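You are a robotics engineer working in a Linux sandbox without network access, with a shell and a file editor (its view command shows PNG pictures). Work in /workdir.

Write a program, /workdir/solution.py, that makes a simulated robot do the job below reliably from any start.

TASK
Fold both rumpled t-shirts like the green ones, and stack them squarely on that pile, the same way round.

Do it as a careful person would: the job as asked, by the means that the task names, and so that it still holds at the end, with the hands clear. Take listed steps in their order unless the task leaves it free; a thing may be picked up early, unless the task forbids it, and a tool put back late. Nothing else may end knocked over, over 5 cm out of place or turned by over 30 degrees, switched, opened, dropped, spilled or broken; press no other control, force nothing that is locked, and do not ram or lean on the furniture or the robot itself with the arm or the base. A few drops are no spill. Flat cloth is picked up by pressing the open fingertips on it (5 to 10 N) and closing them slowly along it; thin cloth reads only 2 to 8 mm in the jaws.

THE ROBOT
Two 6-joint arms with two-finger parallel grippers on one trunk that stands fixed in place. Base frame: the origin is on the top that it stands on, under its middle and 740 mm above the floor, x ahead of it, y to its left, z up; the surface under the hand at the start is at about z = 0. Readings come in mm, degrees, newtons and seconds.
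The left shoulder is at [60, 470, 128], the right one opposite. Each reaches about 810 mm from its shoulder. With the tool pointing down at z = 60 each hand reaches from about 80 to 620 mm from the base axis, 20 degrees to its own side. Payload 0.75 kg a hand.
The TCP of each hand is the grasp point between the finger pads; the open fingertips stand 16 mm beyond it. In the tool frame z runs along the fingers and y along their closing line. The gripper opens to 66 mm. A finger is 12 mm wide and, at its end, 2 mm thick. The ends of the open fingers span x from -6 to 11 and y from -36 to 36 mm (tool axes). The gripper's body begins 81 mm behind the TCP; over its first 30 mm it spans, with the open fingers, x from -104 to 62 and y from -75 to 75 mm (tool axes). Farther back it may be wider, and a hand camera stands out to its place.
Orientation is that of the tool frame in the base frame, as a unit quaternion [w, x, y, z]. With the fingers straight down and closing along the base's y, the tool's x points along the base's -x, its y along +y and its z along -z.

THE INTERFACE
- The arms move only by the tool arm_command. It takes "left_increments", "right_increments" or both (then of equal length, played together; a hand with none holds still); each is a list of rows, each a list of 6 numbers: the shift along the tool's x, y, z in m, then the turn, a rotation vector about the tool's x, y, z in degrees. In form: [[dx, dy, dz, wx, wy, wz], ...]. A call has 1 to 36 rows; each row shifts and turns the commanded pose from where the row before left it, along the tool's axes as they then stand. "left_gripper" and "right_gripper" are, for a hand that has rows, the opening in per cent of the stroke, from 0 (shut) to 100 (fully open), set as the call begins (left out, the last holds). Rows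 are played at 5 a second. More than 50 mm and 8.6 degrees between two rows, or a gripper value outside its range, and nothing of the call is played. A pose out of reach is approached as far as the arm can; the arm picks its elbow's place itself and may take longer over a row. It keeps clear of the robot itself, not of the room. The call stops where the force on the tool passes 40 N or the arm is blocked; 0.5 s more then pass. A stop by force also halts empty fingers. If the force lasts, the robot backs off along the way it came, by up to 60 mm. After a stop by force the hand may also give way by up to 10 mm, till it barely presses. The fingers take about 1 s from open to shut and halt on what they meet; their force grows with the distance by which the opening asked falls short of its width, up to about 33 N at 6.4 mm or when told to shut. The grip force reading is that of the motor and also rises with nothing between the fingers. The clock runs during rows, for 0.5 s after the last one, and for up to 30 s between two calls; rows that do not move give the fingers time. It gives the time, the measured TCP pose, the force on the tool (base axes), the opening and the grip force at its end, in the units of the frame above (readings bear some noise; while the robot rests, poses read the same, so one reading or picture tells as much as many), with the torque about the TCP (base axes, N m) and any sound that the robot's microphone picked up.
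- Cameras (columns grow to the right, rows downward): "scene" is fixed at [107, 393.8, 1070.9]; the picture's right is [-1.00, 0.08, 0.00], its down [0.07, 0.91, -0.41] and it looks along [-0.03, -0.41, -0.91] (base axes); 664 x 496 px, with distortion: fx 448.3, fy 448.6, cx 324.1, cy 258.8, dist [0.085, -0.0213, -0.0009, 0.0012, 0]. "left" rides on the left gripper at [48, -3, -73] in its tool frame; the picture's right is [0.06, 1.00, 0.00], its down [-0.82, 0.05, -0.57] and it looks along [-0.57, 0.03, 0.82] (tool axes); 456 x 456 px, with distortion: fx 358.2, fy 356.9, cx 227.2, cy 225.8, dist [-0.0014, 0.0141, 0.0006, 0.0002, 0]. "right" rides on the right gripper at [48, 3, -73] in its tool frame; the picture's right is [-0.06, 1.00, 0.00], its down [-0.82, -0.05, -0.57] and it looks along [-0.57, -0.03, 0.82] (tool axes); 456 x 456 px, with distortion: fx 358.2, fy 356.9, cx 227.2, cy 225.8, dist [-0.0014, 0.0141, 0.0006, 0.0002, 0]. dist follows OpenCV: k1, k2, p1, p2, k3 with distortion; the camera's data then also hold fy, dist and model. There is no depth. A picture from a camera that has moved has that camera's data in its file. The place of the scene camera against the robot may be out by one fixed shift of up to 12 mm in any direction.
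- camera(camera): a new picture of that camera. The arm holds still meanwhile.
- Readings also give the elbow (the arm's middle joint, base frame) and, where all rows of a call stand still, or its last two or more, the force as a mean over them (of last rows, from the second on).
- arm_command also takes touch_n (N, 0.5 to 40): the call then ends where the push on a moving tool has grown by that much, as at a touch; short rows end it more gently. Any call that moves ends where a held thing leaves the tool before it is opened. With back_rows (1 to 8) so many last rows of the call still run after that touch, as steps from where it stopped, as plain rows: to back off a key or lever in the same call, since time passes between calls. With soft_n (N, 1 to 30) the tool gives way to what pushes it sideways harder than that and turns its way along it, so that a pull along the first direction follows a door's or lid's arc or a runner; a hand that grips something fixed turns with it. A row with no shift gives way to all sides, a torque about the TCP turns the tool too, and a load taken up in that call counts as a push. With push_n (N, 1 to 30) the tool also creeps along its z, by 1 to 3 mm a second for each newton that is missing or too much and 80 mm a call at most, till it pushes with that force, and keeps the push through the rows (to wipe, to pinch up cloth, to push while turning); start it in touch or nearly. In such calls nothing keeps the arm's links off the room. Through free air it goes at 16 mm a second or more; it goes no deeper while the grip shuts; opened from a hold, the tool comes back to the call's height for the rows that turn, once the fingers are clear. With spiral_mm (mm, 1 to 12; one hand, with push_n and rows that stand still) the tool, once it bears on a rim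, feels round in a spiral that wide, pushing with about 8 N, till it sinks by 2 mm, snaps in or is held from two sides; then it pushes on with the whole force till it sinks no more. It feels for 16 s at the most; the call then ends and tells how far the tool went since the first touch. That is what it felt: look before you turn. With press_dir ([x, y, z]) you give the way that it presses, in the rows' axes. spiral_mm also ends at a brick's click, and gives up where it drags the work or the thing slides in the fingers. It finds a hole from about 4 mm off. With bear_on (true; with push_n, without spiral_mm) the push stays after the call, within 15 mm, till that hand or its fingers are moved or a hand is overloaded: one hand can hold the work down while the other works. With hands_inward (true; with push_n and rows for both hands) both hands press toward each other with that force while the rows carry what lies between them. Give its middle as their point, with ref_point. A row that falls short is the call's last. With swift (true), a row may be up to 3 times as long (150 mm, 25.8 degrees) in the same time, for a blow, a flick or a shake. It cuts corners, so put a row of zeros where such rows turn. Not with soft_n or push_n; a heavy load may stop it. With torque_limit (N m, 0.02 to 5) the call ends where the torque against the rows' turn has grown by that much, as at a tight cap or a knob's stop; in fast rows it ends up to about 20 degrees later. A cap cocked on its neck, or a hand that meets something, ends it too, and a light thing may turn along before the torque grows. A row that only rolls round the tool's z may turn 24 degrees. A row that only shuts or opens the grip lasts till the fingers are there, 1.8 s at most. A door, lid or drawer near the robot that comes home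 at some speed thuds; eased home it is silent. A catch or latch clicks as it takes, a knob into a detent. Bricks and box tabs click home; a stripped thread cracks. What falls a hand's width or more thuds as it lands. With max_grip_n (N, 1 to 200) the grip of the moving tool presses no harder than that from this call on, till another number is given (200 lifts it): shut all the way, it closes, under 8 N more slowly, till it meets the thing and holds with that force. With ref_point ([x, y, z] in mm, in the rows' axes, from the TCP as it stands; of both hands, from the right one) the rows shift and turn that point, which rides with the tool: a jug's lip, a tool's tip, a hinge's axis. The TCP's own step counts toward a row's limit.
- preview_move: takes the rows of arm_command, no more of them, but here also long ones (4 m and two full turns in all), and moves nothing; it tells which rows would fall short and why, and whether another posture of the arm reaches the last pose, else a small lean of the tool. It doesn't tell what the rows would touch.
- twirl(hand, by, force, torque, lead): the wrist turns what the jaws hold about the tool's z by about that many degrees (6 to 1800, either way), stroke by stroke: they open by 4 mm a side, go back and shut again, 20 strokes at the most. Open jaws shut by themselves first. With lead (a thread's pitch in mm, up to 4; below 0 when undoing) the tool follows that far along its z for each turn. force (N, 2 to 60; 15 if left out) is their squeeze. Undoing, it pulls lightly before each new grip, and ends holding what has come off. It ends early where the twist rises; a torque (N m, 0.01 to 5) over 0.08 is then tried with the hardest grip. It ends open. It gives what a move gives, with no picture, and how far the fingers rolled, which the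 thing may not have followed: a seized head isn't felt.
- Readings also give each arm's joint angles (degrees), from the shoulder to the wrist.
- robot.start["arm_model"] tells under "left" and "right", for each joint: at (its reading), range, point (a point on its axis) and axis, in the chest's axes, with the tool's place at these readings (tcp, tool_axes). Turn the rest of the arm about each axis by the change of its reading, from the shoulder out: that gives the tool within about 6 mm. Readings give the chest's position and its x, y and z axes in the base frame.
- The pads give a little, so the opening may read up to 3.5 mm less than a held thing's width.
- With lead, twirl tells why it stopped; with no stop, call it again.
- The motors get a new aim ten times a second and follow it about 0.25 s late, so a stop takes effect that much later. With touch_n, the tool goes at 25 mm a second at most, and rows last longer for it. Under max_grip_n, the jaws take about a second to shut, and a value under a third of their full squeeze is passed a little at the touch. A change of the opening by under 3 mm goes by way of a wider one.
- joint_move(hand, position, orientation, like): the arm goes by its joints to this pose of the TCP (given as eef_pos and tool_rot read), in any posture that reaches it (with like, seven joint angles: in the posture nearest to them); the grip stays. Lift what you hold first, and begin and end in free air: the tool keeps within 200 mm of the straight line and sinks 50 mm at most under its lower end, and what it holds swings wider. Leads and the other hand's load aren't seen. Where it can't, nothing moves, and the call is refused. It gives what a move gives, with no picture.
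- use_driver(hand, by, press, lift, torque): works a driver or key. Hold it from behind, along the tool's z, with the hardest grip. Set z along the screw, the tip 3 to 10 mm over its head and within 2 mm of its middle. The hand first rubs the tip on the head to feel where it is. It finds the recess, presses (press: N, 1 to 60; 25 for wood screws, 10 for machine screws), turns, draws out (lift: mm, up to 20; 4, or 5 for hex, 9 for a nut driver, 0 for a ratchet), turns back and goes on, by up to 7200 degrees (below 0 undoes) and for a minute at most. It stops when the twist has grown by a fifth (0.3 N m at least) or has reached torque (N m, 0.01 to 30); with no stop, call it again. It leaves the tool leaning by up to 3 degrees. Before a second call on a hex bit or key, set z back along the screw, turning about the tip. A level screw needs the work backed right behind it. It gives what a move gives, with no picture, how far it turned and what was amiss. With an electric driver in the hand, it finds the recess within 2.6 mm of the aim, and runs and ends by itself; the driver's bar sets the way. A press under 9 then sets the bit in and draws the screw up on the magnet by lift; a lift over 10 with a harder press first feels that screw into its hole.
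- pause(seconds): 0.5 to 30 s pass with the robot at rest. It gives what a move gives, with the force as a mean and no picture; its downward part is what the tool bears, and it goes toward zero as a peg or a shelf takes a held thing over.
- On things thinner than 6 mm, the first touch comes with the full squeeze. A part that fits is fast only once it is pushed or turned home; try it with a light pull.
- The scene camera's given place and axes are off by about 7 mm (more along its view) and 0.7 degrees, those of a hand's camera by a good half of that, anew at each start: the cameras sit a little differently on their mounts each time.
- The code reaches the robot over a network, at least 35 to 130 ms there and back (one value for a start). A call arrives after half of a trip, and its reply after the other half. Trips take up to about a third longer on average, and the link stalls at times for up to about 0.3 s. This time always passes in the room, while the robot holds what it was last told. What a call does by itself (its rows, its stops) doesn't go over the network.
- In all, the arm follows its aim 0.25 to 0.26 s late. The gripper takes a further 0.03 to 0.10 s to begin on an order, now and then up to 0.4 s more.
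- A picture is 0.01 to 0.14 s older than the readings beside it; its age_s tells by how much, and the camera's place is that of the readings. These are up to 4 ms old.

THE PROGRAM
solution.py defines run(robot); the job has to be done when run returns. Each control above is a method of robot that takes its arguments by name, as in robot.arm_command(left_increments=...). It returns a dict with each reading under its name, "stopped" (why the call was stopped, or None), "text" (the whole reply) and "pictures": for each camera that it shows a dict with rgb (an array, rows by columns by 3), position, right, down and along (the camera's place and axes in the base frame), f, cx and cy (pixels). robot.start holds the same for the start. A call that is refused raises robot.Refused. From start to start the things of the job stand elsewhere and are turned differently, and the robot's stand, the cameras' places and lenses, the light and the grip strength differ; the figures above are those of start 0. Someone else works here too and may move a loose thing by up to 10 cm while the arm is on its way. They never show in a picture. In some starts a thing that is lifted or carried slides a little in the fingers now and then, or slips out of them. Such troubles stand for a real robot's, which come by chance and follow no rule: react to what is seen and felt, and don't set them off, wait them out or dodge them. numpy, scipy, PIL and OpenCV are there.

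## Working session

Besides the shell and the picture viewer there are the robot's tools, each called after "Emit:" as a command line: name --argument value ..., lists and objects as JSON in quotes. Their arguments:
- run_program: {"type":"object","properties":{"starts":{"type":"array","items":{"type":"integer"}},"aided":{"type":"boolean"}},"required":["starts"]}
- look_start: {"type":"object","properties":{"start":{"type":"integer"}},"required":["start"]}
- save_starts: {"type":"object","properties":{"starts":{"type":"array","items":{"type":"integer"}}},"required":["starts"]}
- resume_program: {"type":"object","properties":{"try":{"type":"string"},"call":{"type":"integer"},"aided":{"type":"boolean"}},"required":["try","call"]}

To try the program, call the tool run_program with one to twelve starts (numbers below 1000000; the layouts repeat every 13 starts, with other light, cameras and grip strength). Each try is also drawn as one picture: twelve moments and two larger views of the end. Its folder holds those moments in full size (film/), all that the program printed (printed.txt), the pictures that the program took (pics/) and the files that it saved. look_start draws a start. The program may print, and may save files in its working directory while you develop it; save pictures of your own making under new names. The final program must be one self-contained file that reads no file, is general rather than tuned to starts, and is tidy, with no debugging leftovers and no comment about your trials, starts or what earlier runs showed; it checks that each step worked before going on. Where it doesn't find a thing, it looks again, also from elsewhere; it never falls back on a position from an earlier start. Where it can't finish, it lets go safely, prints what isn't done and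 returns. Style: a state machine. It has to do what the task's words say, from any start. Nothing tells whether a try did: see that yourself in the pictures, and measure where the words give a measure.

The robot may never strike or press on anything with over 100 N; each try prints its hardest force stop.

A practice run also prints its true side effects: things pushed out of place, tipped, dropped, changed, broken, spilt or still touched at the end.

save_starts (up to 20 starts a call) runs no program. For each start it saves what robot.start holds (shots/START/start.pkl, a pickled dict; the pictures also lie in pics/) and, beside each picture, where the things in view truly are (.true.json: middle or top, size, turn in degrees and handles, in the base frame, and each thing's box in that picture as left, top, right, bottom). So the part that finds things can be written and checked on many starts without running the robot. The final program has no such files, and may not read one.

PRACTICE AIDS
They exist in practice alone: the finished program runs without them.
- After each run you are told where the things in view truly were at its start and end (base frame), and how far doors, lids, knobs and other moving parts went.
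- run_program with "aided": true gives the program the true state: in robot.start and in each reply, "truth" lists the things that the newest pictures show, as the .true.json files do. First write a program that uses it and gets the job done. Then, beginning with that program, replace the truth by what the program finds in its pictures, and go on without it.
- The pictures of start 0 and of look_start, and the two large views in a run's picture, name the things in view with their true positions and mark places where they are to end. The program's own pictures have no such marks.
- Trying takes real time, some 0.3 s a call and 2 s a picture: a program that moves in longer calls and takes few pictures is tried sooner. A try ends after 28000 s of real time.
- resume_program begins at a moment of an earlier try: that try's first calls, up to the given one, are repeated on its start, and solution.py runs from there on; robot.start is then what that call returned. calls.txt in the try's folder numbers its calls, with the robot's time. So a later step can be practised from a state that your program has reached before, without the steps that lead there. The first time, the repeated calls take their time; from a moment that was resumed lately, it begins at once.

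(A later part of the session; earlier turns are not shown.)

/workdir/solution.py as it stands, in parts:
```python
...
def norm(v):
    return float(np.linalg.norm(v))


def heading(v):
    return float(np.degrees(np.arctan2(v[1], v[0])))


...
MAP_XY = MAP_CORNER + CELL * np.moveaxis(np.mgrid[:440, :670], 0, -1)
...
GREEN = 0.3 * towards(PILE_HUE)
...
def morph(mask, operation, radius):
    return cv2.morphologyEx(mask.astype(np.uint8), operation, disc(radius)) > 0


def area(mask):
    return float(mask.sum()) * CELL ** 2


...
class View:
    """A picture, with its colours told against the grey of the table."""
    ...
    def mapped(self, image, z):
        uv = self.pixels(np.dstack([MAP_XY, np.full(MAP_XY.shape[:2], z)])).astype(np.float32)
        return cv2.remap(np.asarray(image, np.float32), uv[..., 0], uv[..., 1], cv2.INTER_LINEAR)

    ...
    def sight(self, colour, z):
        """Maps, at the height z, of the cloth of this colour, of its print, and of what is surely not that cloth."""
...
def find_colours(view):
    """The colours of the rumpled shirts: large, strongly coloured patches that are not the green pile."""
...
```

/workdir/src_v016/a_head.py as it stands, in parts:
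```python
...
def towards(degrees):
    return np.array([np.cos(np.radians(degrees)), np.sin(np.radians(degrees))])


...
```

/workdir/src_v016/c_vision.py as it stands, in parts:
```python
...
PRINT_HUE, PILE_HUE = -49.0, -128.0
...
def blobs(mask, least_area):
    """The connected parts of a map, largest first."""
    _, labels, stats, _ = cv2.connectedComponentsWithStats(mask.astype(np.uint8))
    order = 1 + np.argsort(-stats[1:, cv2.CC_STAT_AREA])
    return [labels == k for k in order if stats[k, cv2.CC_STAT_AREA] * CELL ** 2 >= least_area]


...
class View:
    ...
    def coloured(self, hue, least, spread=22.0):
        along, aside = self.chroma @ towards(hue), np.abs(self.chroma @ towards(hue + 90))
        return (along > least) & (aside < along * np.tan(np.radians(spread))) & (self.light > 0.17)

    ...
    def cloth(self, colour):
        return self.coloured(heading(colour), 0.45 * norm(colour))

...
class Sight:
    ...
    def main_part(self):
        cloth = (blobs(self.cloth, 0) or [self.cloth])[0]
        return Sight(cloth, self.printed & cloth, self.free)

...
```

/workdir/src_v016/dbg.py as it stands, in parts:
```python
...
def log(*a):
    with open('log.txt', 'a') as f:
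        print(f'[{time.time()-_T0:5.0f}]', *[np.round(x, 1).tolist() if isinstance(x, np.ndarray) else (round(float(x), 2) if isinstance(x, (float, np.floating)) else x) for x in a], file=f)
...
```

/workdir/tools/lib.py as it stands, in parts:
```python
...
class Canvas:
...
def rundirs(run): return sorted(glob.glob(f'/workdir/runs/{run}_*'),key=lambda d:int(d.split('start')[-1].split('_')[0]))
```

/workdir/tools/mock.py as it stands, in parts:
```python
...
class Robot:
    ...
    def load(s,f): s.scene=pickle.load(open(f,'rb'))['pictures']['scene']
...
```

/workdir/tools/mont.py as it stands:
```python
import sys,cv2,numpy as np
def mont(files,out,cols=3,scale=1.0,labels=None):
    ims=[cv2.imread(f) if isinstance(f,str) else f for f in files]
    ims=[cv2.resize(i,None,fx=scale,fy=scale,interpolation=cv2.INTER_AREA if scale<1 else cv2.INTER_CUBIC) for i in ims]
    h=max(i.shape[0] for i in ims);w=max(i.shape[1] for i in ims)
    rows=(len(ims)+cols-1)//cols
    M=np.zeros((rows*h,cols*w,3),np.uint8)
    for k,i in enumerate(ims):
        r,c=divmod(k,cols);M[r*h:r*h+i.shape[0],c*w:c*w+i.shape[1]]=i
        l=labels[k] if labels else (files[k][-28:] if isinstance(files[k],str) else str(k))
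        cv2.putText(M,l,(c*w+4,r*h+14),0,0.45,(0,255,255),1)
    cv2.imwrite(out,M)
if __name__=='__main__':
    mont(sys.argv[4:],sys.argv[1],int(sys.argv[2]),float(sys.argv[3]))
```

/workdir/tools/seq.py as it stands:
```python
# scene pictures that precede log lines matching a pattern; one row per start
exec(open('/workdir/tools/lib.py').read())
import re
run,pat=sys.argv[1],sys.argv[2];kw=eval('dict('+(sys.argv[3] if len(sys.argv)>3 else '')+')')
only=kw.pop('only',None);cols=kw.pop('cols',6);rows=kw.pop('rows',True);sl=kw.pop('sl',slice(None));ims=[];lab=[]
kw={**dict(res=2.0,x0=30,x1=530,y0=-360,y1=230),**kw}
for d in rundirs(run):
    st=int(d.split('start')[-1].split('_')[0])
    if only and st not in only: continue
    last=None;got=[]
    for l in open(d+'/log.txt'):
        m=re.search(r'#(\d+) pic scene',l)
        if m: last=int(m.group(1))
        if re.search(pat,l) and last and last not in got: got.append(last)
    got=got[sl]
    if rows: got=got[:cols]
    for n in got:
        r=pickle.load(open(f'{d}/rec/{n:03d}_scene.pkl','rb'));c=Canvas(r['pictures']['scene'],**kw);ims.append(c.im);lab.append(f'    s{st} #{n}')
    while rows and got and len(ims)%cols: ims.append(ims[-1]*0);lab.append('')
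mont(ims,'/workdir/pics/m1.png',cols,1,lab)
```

View /workdir/pics/m1.png

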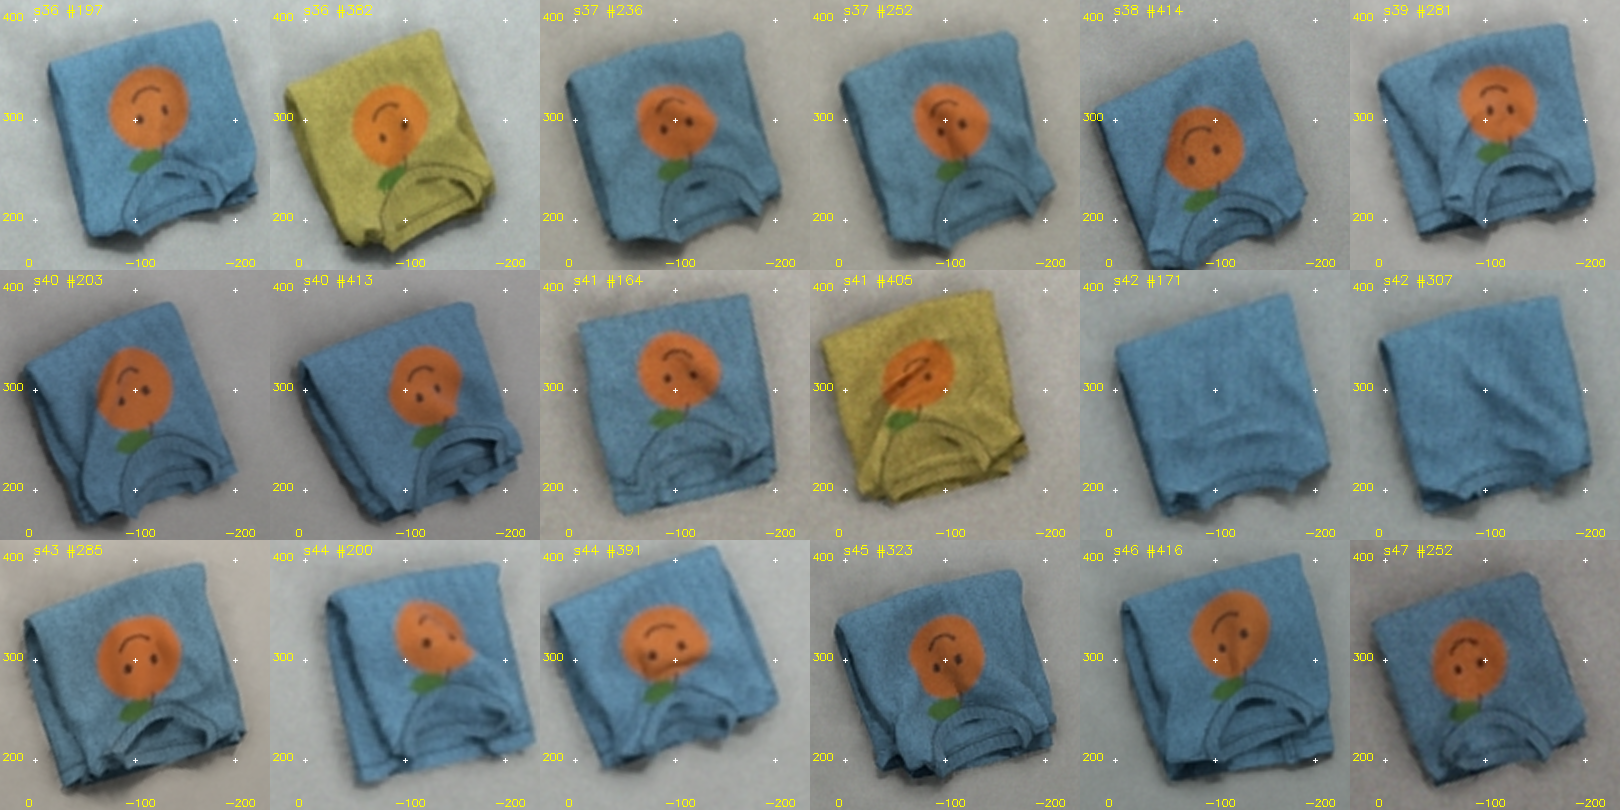

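```bash
cd /workdir && cat tools/lib.py | head -40; cat > /tmp/c1.py <<'EOF'
import pickle,glob,numpy as np
G={};exec(open('/workdir/solution.py').read(),G);globals().update({k:v for k,v in G.items() if not k.startswith('__')})
fs=[(int(f.split('/')[-2]),f) for f in glob.glob('/workdir/shots/*/start.pkl')]+[(int(f.split('start')[1].split('/')[0].split('_')[0]),f) for f in glob.glob('/workdir/runs/01[46]_*/rec/000_start.pkl')]
for st,f in sorted(dict(fs).items()):
    r=pickle.load(open(f,'rb'));v=View(r['pictures']['scene'])
    ch=v.mapped(v.chroma,40.);li=v.mapped(v.light,40.)
    d=np.linalg.norm(MAP_XY-(365,296),axis=2)
    m=(d<80)&(ch[...,0]>0.15);m=morph(m,cv2.MORPH_ERODE,4)
    g=(d<110)&(ch[...,0]<-0.05)&(ch[...,1]<-0.05);g=morph(g,cv2.MORPH_ERODE,6)
    f2=lambda c:'%5.0f %.2f'%(heading(c),norm(c))
    print(st,'print',f2(np.median(ch[m],axis=0)),int(area(m)),'det',int(area(v.sight(GREEN,40).printed)),'green',f2(np.median(ch[g],axis=0)),'shirts',[f2(c) for c in sorted(find_colours(v),key=heading)])
EOF
python /tmp/c1.py 2>&1 | grep -v -i warn
```

```text
import sys,glob,pickle,time,os
sys.path.insert(0,'/workdir/tools')
from geo import *
from mont import mont
for f in ['a_head','b_arms','c_vision','d_shape']: exec(open(f'/workdir/src/{f}.py').read())
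class Canvas:
    def __init__(s,p,res=1.5,x0=0,x1=540,y0=-420,y1=250,z=4):
        s.im=topview(p,z,x0,x1,y0,y1,res);s.a=(res,x1,y1)
    def px(s,q):
        res,x1,y1=s.a;q=np.asarray(q,float);return np.round(np.stack([(y1-q[...,1])/res,(x1-q[...,0])/res],-1)).astype(np.int32)
    def poly(s,q,c,closed=True): cv2.polylines(s.im,[s.px(q)],closed,c,1,cv2.LINE_AA)
    def dot(s,q,c,r=3,t=-1): cv2.circle(s.im,tuple(int(v) for v in s.px(q[:2])),r,c,t)
def rundirs(run): return sorted(glob.glob(f'/workdir/runs/{run}_*'),key=lambda d:int(d.split('start')[-1].split('_')[0]))
  return _methods._mean(a, axis=axis, dtype=dtype,
  ret = um.true_divide(
0 print   -55 0.98 4116 det 4744 green  -129 0.37 shirts ['  -80 0.61', '  151 0.37']
1 print   -55 0.94 4108 det 4768 green  -131 0.36 shirts ['  -81 0.60', '  150 0.38']
2 print   nan nan 0 det 0 green  -132 0.37 shirts ['  -81 0.61', '  150 0.39']
3 print   -56 0.96 4168 det 4768 green  -131 0.37 shirts ['  -82 0.60', '  150 0.38']
4 print   -55 0.98 4060 det 4652 green  -123 0.38 shirts ['  -79 0.64', '  153 0.33']
5 print   -55 0.95 4080 det 4736 green  -132 0.37 shirts ['  -81 0.60', '  150 0.38']
6 print   -56 0.95 4316 det 4948 green  -131 0.37 shirts ['  -82 0.61', '  150 0.38']
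7 print   -55 0.96 4284 det 4924 green  -130 0.36 shirts ['  -81 0.62', '  150 0.37']
8 print   -56 0.95 4116 det 4716 green  -132 0.37 shirts ['  -82 0.60', '  149 0.39']
9 print   -56 0.95 4136 det 4788 green  -132 0.36 shirts ['  -81 0.60', '  149 0.38']
10 print   -55 0.94 4052 det 4692 green  -132 0.36 shirts ['  -81 0.60', '  149 0.38']
11 print   -56 0.97 4276 det 5028 green  -132 0.37 shirts ['  -81 0.61', '  150 0.39']
12 print   -57 0.96 4104 det 4748 green  -131 0.37 shirts ['  -82 0.61', '  151 0.39']
13 print   -56 0.94 4072 det 4668 green  -131 0.37 shirts ['  -81 0.61', '  150 0.39']
14 print   -56 0.96 4168 det 4772 green  -131 0.37 shirts ['  -81 0.61', '  150 0.39']
15 print   -56 0.99 4168 det 4876 green  -132 0.37 shirts ['  -81 0.61', '  149 0.38']
16 print   -55 0.95 4132 det 4696 green  -131 0.37 shirts ['  -81 0.60', '  149 0.38']
17 print   -55 0.94 4260 det 4932 green  -133 0.36 shirts ['  -81 0.60', '  149 0.39']
18 print   -55 0.94 4332 det 4976 green  -132 0.36 shirts ['  -81 0.59', '  149 0.38']
19 print   -56 0.95 4144 det 4820 green  -132 0.37 shirts ['  -82 0.60', '  150 0.38']
24 print   -56 0.89 4176 det 4836 green  -133 0.36 shirts ['  -82 0.57', '  149 0.38']
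25 print   -56 1.01 4316 det 4880 green  -121 0.38 shirts ['  -78 0.66', '  154 0.33']
26 print   -55 0.93 4108 det 4764 green  -133 0.37 shirts ['  -82 0.60', '  150 0.40']
27 print   -56 0.95 3976 det 4620 green  -132 0.36 shirts ['  -81 0.60', '  149 0.38']
28 print   -57 0.96 4124 det 4636 green  -130 0.36 shirts ['  -82 0.61', '  151 0.37']
29 print   -56 0.96 4080 det 4744 green  -131 0.36 shirts ['  -81 0.61', '  150 0.38']
30 print   -55 0.95 4108 det 4664 green  -132 0.36 shirts ['  -81 0.60', '  149 0.39']
31 print   -55 0.97 4212 det 4760 green  -129 0.37 shirts ['  -80 0.61', '  151 0.37']
32 print   -56 1.00 2652 det 3312 green  -131 0.37 shirts ['  -81 0.60', '  149 0.38']
33 print   -56 0.95 4068 det 4708 green  -131 0.37 shirts ['  -82 0.60', '  150 0.38']
34 print   -55 0.91 4172 det 4728 green  -133 0.36 shirts ['  -82 0.59', '  150 0.39']
35 print   -56 0.94 4100 det 4704 green  -132 0.37 shirts ['  -82 0.60', '  150 0.39']
36 print   -56 0.92 4040 det 4716 green  -132 0.36 shirts ['  -82 0.59', '  151 0.39']
37 print   -56 0.95 4204 det 4852 green  -131 0.37 shirts ['  -82 0.60', '  150 0.38']
38 print   -56 0.96 3912 det 4612 green  -132 0.37 shirts ['  -81 0.60', '  150 0.39']
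39 print   -56 0.95 4132 det 4752 green  -131 0.37 shirts ['  -82 0.60', '  150 0.38']
40 print   -57 0.96 112 det 492 green  -132 0.36 shirts ['  -81 0.59', '  149 0.39']
41 print   -56 0.95 4128 det 4760 green  -131 0.36 shirts ['  -81 0.60', '  150 0.37']
42 print   -56 0.95 4172 det 4728 green  -132 0.37 shirts ['  -82 0.60', '  150 0.39']
43 print   -56 0.95 4172 det 4796 green  -131 0.36 shirts ['  -82 0.60', '  150 0.38']
44 print   -55 0.96 4192 det 4804 green  -128 0.37 shirts ['  -80 0.61', '  151 0.36']
45 print   -56 0.95 4068 det 4736 green  -132 0.37 shirts ['  -82 0.61', '  150 0.39']
46 print   -55 0.95 4280 det 4936 green  -132 0.37 shirts ['  -82 0.60', '  150 0.39']
47 print   -55 1.00 4244 det 4828 green  -127 0.37 shirts ['  -80 0.63', '  151 0.36']
```

```bash
cd /workdir && python tools/seq.py 016 '\] (open\?|strip|frame|packet) ' 'cols=7,res=2.4,rows=False,only=(42,)'; grep -E '\] (open\?|lie|strip)' runs/016_start42/log.txt | cut -c9-220
```

```text
open? 0.64 [327.1, -175.4] 99.55 print 0.0 collar 96.13 widths [294.3, 269.6, 244.3] lengths [403.3, 309.2] sleeves [31.2, -6.0]
lie 0.88 hems [[170.0, -256.0], None] [[454.0, -154.0], [158.0, 190.0]]
open? 0.69 [441.0, -54.8] 179.02 print 0.0 collar -2.73 widths [288.0, 290.1, 294.1] lengths [275.4, 276.7] sleeves [87.9, 84.1]
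lie 0.86 hems [[430.0, -194.0], [426.0, 86.0]] [[154.0, -280.0], [160.0, 178.0]]
open? 0.85 [100.8, -39.5] -2.83 print 0.0 collar 30.61 widths [282.3, 280.3, 284.6] lengths [368.5, 356.9] sleeves [32.3, 25.8]
open? 0.9 [226.2, -180.3] 85.98 print 0.0 collar 39.12 widths [281.1, 285.1, 292.7] lengths [376.7, 384.1] sleeves [45.9, 26.6]
strip [243.0, 4.0] 86.43 [376.7, 180.6] 10.06 0.99 [[91.0, 88.2, 87.4, 90.4, 94.1], [-85.2, -90.3, -90.9, -92.3, -90.5]]
strip [229.2, -115.5] 14.73 [379.8, 179.0] 10.07 0.99 [[89.0, 90.5, 89.1, 88.1, 90.7], [-85.6, -90.4, -90.5, -90.9, -88.2]]
open? 0.73 [458.5, -10.4] -176.44 print 0.0 collar -1.09 widths [290.4, 292.9, 292.9] lengths [283.8, 285.3] sleeves [88.0, 71.4]
lie 0.93 hems [[454.0, -148.0], [440.0, 130.0]] [[180.0, -258.0], [178.0, 188.0]]
open? 0.82 [87.8, -23.1] -5.05 print 0.0 collar 32.05 widths [268.9, 277.0, 299.1] lengths [360.3, 345.3] sleeves [35.9, 20.8]
open? 0.87 [213.3, -166.6] 82.7 print 0.0 collar 36.98 widths [279.1, 283.1, 284.3] lengths [376.8, 379.3] sleeves [30.1, 26.1]
strip [242.8, 15.6] 83.31 [372.1, 179.9] 11.92 0.98 [[88.4, 90.5, 91.9, 89.0, 89.8], [-78.8, -90.8, -92.1, -90.5, -85.8]]
strip [229.6, -112.3] 14.91 [376.9, 175.9] 10.8 0.98 [[86.6, 88.8, 88.4, 86.3, 87.3], [-85.2, -88.9, -90.0, -88.8, -83.0]]
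open? 0.52 [151.5, 126.8] -50.16 print 0.0 collar -6.61 widths [118.8, 195.9, 249.9] lengths [198.9, 115.8] sleeves [-22.6, 78.1]
lie 0.91 hems [[174.0, -246.0], None] [[416.0, -84.0], [240.0, 194.0]]
open? 0.69 [429.3, -31.3] -175.06 print 0.0 collar -2.22 widths [293.3, 293.7, 287.7] lengths [280.3, 275.8] sleeves [83.4, 78.8]
lie 0.9 hems [[430.0, -172.0], [402.0, 110.0]] [[168.0, -282.0], [148.0, 168.0]]
open? 0.79 [109.9, -54.5] -2.95 print 0.0 collar 36.25 widths [258.6, 270.5, 294.5] lengths [358.4, 348.8] sleeves [29.2, 18.8]
lie 0.89 hems [[106.0, -174.0], [118.0, 72.0]] [None, [406.0, 102.0]]
open? 0.81 [87.6, -17.5] -3.35 print 0.0 collar 37.96 widths [266.8, 268.7, 306.5] lengths [363.5, 350.6] sleeves [34.3, 40.8]
open? 0.91 [210.0, -178.0] 83.88 print 0.0 collar 26.34 widths [278.3, 282.2, 285.8] lengths [371.0, 366.0] sleeves [44.7, 83.2]
```

View /workdir/pics/m1.png

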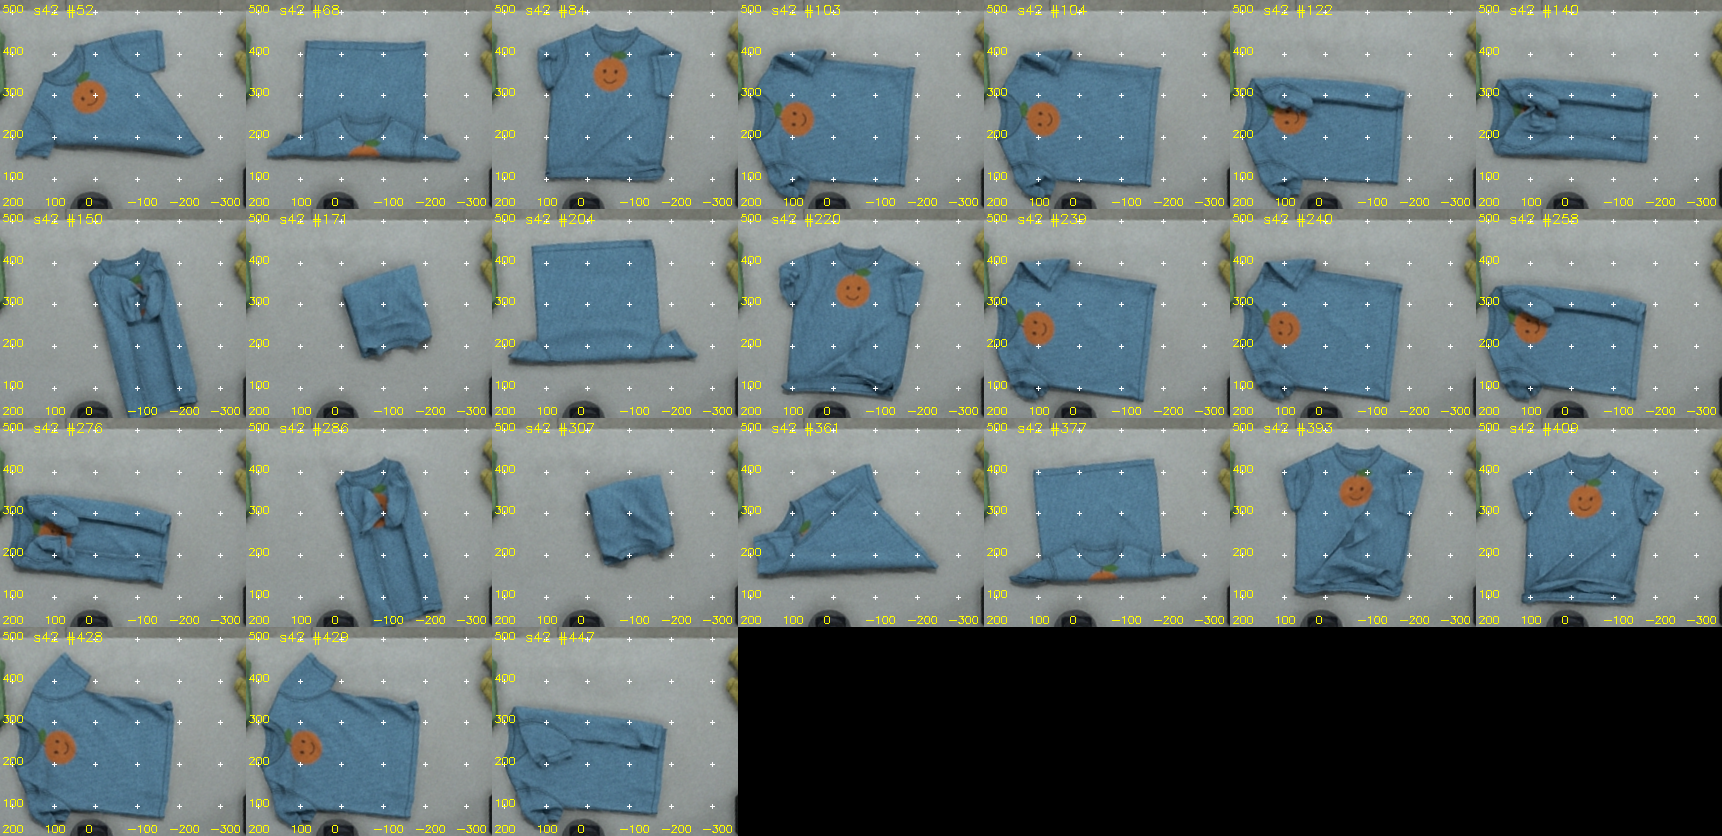

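```bash
cd /workdir && cat > /tmp/c2.py <<'EOF'
exec(open('/workdir/tools/lib.py').read())
for st,n in ((42,84),(42,52),(47,252),(44,391),(44,200),(40,413),(36,197),(43,285)):
    r=pickle.load(open(f'/workdir/runs/016_start{st}/rec/{n:03d}_scene.pkl','rb'));v=View(r['pictures']['scene'])
    col=0.38*towards(150)
    o=blobs(v.mapped(v.coloured(PRINT_HUE,0.5,15.),4)>0.5,40);c=v.mapped(v.cloth(col),4)>0.5
    d=ndimage.distance_transform_edt(~blobs(c,0)[0])*2
    print(st,n,[(area(b),d[b].min().round(1)) for b in o],area(v.sight(col,4).main_part().printed))
EOF
python /tmp/c2.py
```

```text
42 84 [(5044.0, np.float64(154.0)), (4240.0, np.float64(7.2)), (356.0, np.float64(269.9))] 0.0
42 52 [(5012.0, np.float64(155.0)), (4168.0, np.float64(7.2)), (356.0, np.float64(301.8))] 0.0
47 252 [(5084.0, np.float64(252.6)), (4016.0, np.float64(7.2)), (748.0, np.float64(320.3))] 0.0
44 391 [(5232.0, np.float64(238.4)), (4112.0, np.float64(7.2)), (440.0, np.float64(341.0))] 0.0
44 200 [(5232.0, np.float64(285.8)), (3336.0, np.float64(7.2)), (440.0, np.float64(321.6))] 0.0
40 413 [(3912.0, np.float64(5.7)), (2152.0, np.float64(225.3)), (88.0, np.float64(359.6))] 3912.0
36 197 [(5012.0, np.float64(282.1)), (4396.0, np.float64(6.0)), (700.0, np.float64(303.2))] 4396.0
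43 285 [(5124.0, np.float64(256.8)), (4672.0, np.float64(5.7)), (276.0, np.float64(360.5))] 4672.0
```

```bash
cd /workdir && cat > tools/after.py <<'EOF'
# after.py RUN STATE [kw]: scene pictures before and after each execution of a state
exec(open('/workdir/tools/lib.py').read())
import re
run,state=sys.argv[1],sys.argv[2];kw=eval('dict('+(sys.argv[3] if len(sys.argv)>3 else '')+')')
only=kw.pop('only',None);cols=kw.pop('cols',8);which=kw.pop('which',(0,1));pat=kw.pop('pat',r'\] open\?');ims=[];lab=[]
kw={**dict(res=2.6,x0=0,x1=530,y0=-330,y1=250),**kw}
for d in rundirs(run):
    st=int(d.split('start')[-1].split('_')[0])
    if only and st not in only: continue
    last=before=None;pend=False;cur=None;info=''
    for l in open(d+'/log.txt'):
        m=re.search(r'#(\d+) pic scene',l)
        if m: last=int(m.group(1))
        if 'STATE' in l:
            cur=l.split()[-1]
            if cur==state and not pend: before=last
        if cur==state and '] contact' in l: pend=True
        if 'spread hold' in l: info=' '.join(l.split('hold')[1].split()[:3])
        if pend and re.search(pat,l):
            pend=False;print(st,before,last,info,'|',l[9:].strip()[:170])
            for k in which:
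                n=(before,last)[k];r=pickle.load(open(f'{d}/rec/{n:03d}_scene.pkl','rb'));ims.append(Canvas(r['pictures']['scene'],**kw).im);lab.append(f'    s{st} #{n}')
mont(ims,'/workdir/pics/m1.png',cols,1,lab)
EOF
python tools/after.py 016 spread 'only=(36,38,40,42,44,46)'
```

```text
36 109 128 134.0 82.28 175.0 | pen? 0.94 [235.6, -188.7] 85.72 print 0.0 collar 41.87 widths [285.1, 286.7, 289.1] lengths [385.2, 385.9] sleeves [76.5, 54.0]
36 292 311 134.0 86.81 175.0 | pen? 0.93 [238.8, -189.8] 85.84 print 0.0 collar 26.55 widths [275.2, 281.3, 289.3] lengths [380.8, 371.8] sleeves [64.5, 81.1]
38 86 105 134.0 95.11 -5.0 | pen? 0.78 [267.5, -176.2] 89.23 print 0.0 collar -11.02 widths [286.1, 284.1, 282.1] lengths [313.0, 311.1] sleeves [61.4, 3.0]
38 213 232 134.0 99.75 -5.0 | pen? 0.77 [261.6, -181.8] 91.59 print 0.0 collar -15.99 widths [278.1, 284.2, 284.2] lengths [320.0, 284.2] sleeves [40.7, 39.0]
38 248 267 130.36 97.85 -5.0 | pen? 0.81 [245.4, -188.1] 85.62 print 0.0 collar -6.26 widths [278.9, 286.4, 281.0] lengths [316.9, 301.0] sleeves [66.5, 41.1]
38 306 325 118.0 96.25 -5.0 | pen? 0.87 [258.9, -190.4] 87.87 print 0.0 collar 21.46 widths [256.2, 282.1, 286.4] lengths [373.3, 323.6] sleeves [67.6, 32.5]
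38 325 345 134.0 177.87 175.0 | pen? 0.92 [200.6, -205.0] 79.98 print 0.0 collar 30.23 widths [278.5, 286.1, 291.6] lengths [384.2, 380.7] sleeves [54.8, 49.2]
40 98 117 134.0 85.59 175.0 | pen? 0.9 [216.7, -181.4] 82.89 print 0.0 collar 37.72 widths [283.8, 280.1, 283.0] lengths [375.1, 375.8] sleeves [71.9, 52.9]
40 324 343 118.0 89.29 175.0 | pen? 0.87 [220.1, -184.8] 83.22 print 0.0 collar 25.26 widths [279.8, 280.3, 280.8] lengths [365.9, 363.6] sleeves [44.9, 43.0]
42 84 103 126.8 87.17 175.0 | pen? 0.9 [226.2, -180.3] 85.98 print 0.0 collar 39.12 widths [281.1, 285.1, 292.7] lengths [376.7, 384.1] sleeves [45.9, 26.6]
42 220 239 118.0 84.95 175.0 | pen? 0.87 [213.3, -166.6] 82.7 print 0.0 collar 36.98 widths [279.1, 283.1, 284.3] lengths [376.8, 379.3] sleeves [30.1, 26.1]
42 409 428 118.0 86.65 175.0 | pen? 0.91 [210.0, -178.0] 83.88 print 0.0 collar 26.34 widths [278.3, 282.2, 285.8] lengths [371.0, 366.0] sleeves [44.7, 83.2]
44 113 132 134.0 87.7 175.0 | pen? 0.87 [225.6, -154.3] 81.37 print 0.0 collar 24.79 widths [283.4, 285.1, 287.1] lengths [361.0, 360.8] sleeves [39.4, 41.3]
44 249 268 118.0 89.15 175.0 | pen? 0.88 [217.9, -158.3] 80.87 print 0.0 collar 29.02 widths [278.5, 287.7, 286.7] lengths [348.4, 366.4] sleeves [73.6, 52.0]
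44 268 287 134.0 170.87 175.0 | pen? 0.87 [246.4, -175.0] 89.06 print 0.0 collar 22.88 widths [288.0, 286.1, 286.1] lengths [365.4, 358.9] sleeves [47.4, 11.5]
44 287 306 134.0 179.06 175.0 | pen? 0.86 [255.1, -167.1] 90.69 print 0.0 collar 35.13 widths [288.1, 290.1, 290.1] lengths [363.2, 359.0] sleeves [45.6, 12.2]
44 441 460 118.0 86.86 175.0 | pen? 0.89 [239.2, -187.6] 84.67 print 0.0 collar 40.92 widths [285.4, 287.2, 285.7] lengths [383.0, 386.4] sleeves [36.9, 25.2]
46 94 113 134.0 85.82 -5.0 | pen? 0.82 [265.4, -174.3] 91.98 print 0.0 collar -10.62 widths [284.4, 294.4, 298.4] lengths [307.7, 314.9] sleeves [57.5, 62.8]
46 327 346 129.95 84.21 175.0 | pen? 0.95 [201.2, -179.8] 80.0 print 0.0 collar 32.8 widths [288.4, 293.3, 295.7] lengths [377.2, 386.3] sleeves [82.5, 46.1]
```

View /workdir/pics/m1.png

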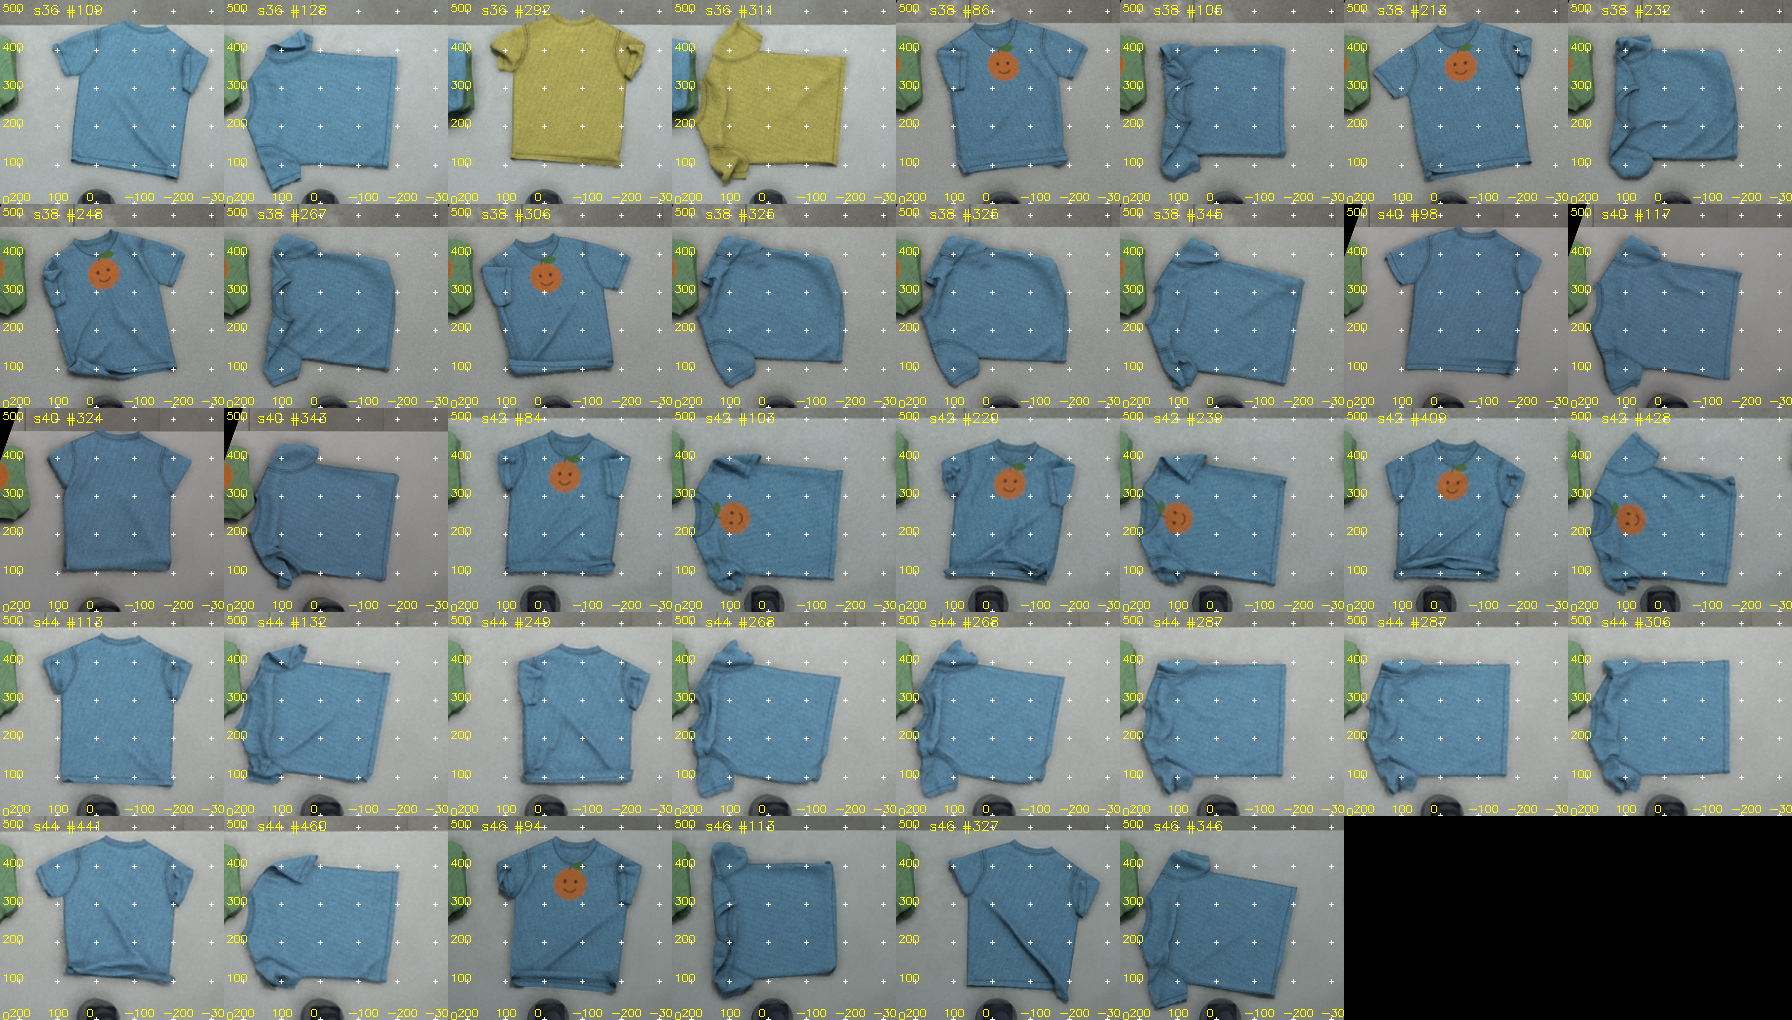

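```bash
cd /workdir && python tools/after.py 016 spread 'only=(37,39,41,43,45,47)'
```

```text
37 148 167 125.81 89.98 175.0 | pen? 0.95 [208.9, -173.2] 83.41 print 0.0 collar 37.67 widths [286.5, 288.2, 292.7] lengths [378.0, 381.8] sleeves [76.6, 81.9]
37 371 390 150.0 86.1 -5.0 | pen? 0.83 [239.2, -167.6] 84.86 print 0.0 collar -5.69 widths [283.4, 287.7, 289.7] lengths [310.3, 313.0] sleeves [76.2, 76.2]
39 77 96 150.0 96.42 -5.0 | pen? 0.78 [265.6, -170.0] 92.34 print 0.0 collar -15.1 widths [282.3, 290.3, 290.4] lengths [311.4, 311.6] sleeves [22.8, 40.9]
39 112 161 150.0 84.79 175.0 | pen? 0.62 [338.3, 94.1] -111.02 print 0.0 collar 104.09 widths [298.2, 269.7, 239.2] lengths [314.3, 386.6] sleeves [-12.6, 42.2]
39 193 212 118.73 86.22 175.0 | pen? 0.9 [193.6, -154.2] 79.65 print 0.0 collar 31.07 widths [283.9, 281.7, 283.5] lengths [370.5, 367.7] sleeves [29.8, 76.0]
39 385 404 150.0 83.03 175.0 | pen? 0.91 [220.0, -167.8] 81.68 print 0.0 collar 29.45 widths [285.4, 289.4, 293.3] lengths [344.2, 366.3] sleeves [82.1, 78.8]
39 404 423 128.2 171.68 175.0 | pen? 0.87 [231.3, -178.0] 87.34 print 0.0 collar 30.25 widths [286.4, 286.4, 288.4] lengths [362.2, 362.6] sleeves [56.6, 32.1]
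41 77 96 145.9 159.61 175.0 | pen? 0.92 [236.5, -193.3] 85.67 print 0.0 collar 38.59 widths [282.9, 283.3, 281.3] lengths [379.2, 375.3] sleeves [50.2, 57.7]
41 244 263 150.0 82.12 175.0 | pen? 0.85 [209.4, -156.0] 76.98 print 0.0 collar 22.16 widths [277.9, 290.7, 293.5] lengths [328.2, 356.9] sleeves [86.8, 73.1]
41 263 282 118.0 -13.02 -5.0 | pen? 0.85 [224.4, -168.9] 85.89 print 0.0 collar 20.62 widths [273.2, 284.8, 288.5] lengths [354.0, 359.8] sleeves [32.7, 65.7]
41 282 301 118.0 -4.11 -5.0 | pen? 0.81 [218.3, -161.1] 84.78 print 0.0 collar 10.83 widths [267.6, 281.2, 283.6] lengths [339.9, 344.5] sleeves [13.9, 62.0]
41 317 336 142.28 87.54 175.0 | pen? 0.93 [235.2, -191.7] 86.18 print 0.0 collar 33.27 widths [276.9, 275.0, 286.7] lengths [376.1, 367.8] sleeves [72.8, 72.3]
43 162 181 130.36 93.28 -5.0 | pen? 0.81 [241.9, -150.0] 88.57 print 0.0 collar -8.15 widths [288.2, 290.1, 290.2] lengths [307.9, 304.3] sleeves [80.9, 55.4]
43 197 216 118.0 87.91 175.0 | pen? 0.91 [207.5, -181.2] 80.72 print 0.0 collar 29.16 widths [286.7, 290.3, 295.3] lengths [367.7, 376.7] sleeves [72.7, 34.8]
45 200 219 118.0 92.21 -5.0 | pen? 0.78 [272.6, -138.8] 91.51 print 0.0 collar 0.11 widths [280.3, 286.1, 284.3] lengths [308.3, 306.1] sleeves [51.5, 33.0]
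45 235 254 118.0 84.08 175.0 | pen? 0.88 [224.6, -159.8] 84.12 print 0.0 collar 43.6 widths [273.6, 281.8, 283.8] lengths [365.2, 372.1] sleeves [74.9, 39.5]
45 405 424 150.0 93.41 -5.0 | pen? 0.8 [254.7, -160.7] 87.67 print 0.0 collar -6.73 widths [276.3, 288.5, 290.4] lengths [297.4, 307.1] sleeves [76.4, 80.0]
47 163 182 118.0 86.67 175.0 | pen? 0.93 [219.7, -189.0] 84.9 print 0.0 collar 33.45 widths [275.6, 283.6, 289.7] lengths [378.5, 378.6] sleeves [60.1, 77.9]
47 336 355 118.0 85.41 175.0 | pen? 0.85 [232.9, -171.3] 84.3 print 0.0 collar 41.58 widths [273.8, 281.8, 288.2] lengths [355.2, 380.1] sleeves [49.6, 36.3]
47 355 374 118.0 -5.7 -5.0 | pen? 0.8 [240.1, -169.8] 85.87 print 0.0 collar 29.12 widths [271.0, 259.1, 257.1] lengths [360.4, 361.4] sleeves [34.5, 16.4]
47 374 389 118.0 175.87 175.0 | pen? 0.82 [238.0, -167.7] 85.63 print 0.0 collar 27.58 widths [271.3, 264.8, 261.2] lengths [361.1, 361.6] sleeves [41.1, 13.7]
47 389 408 118.0 175.63 175.0 | pen? 0.8 [214.9, -181.9] 86.18 print 0.0 collar 7.3 widths [263.0, 264.9, 266.9] lengths [369.7, 346.0] sleeves [48.1, -9.1]
47 424 443 135.73 88.46 175.0 | pen? 0.86 [234.4, -183.7] 85.3 print 0.0 collar 39.95 widths [278.9, 277.4, 280.9] lengths [373.6, 379.1] sleeves [42.7, 10.0]
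```

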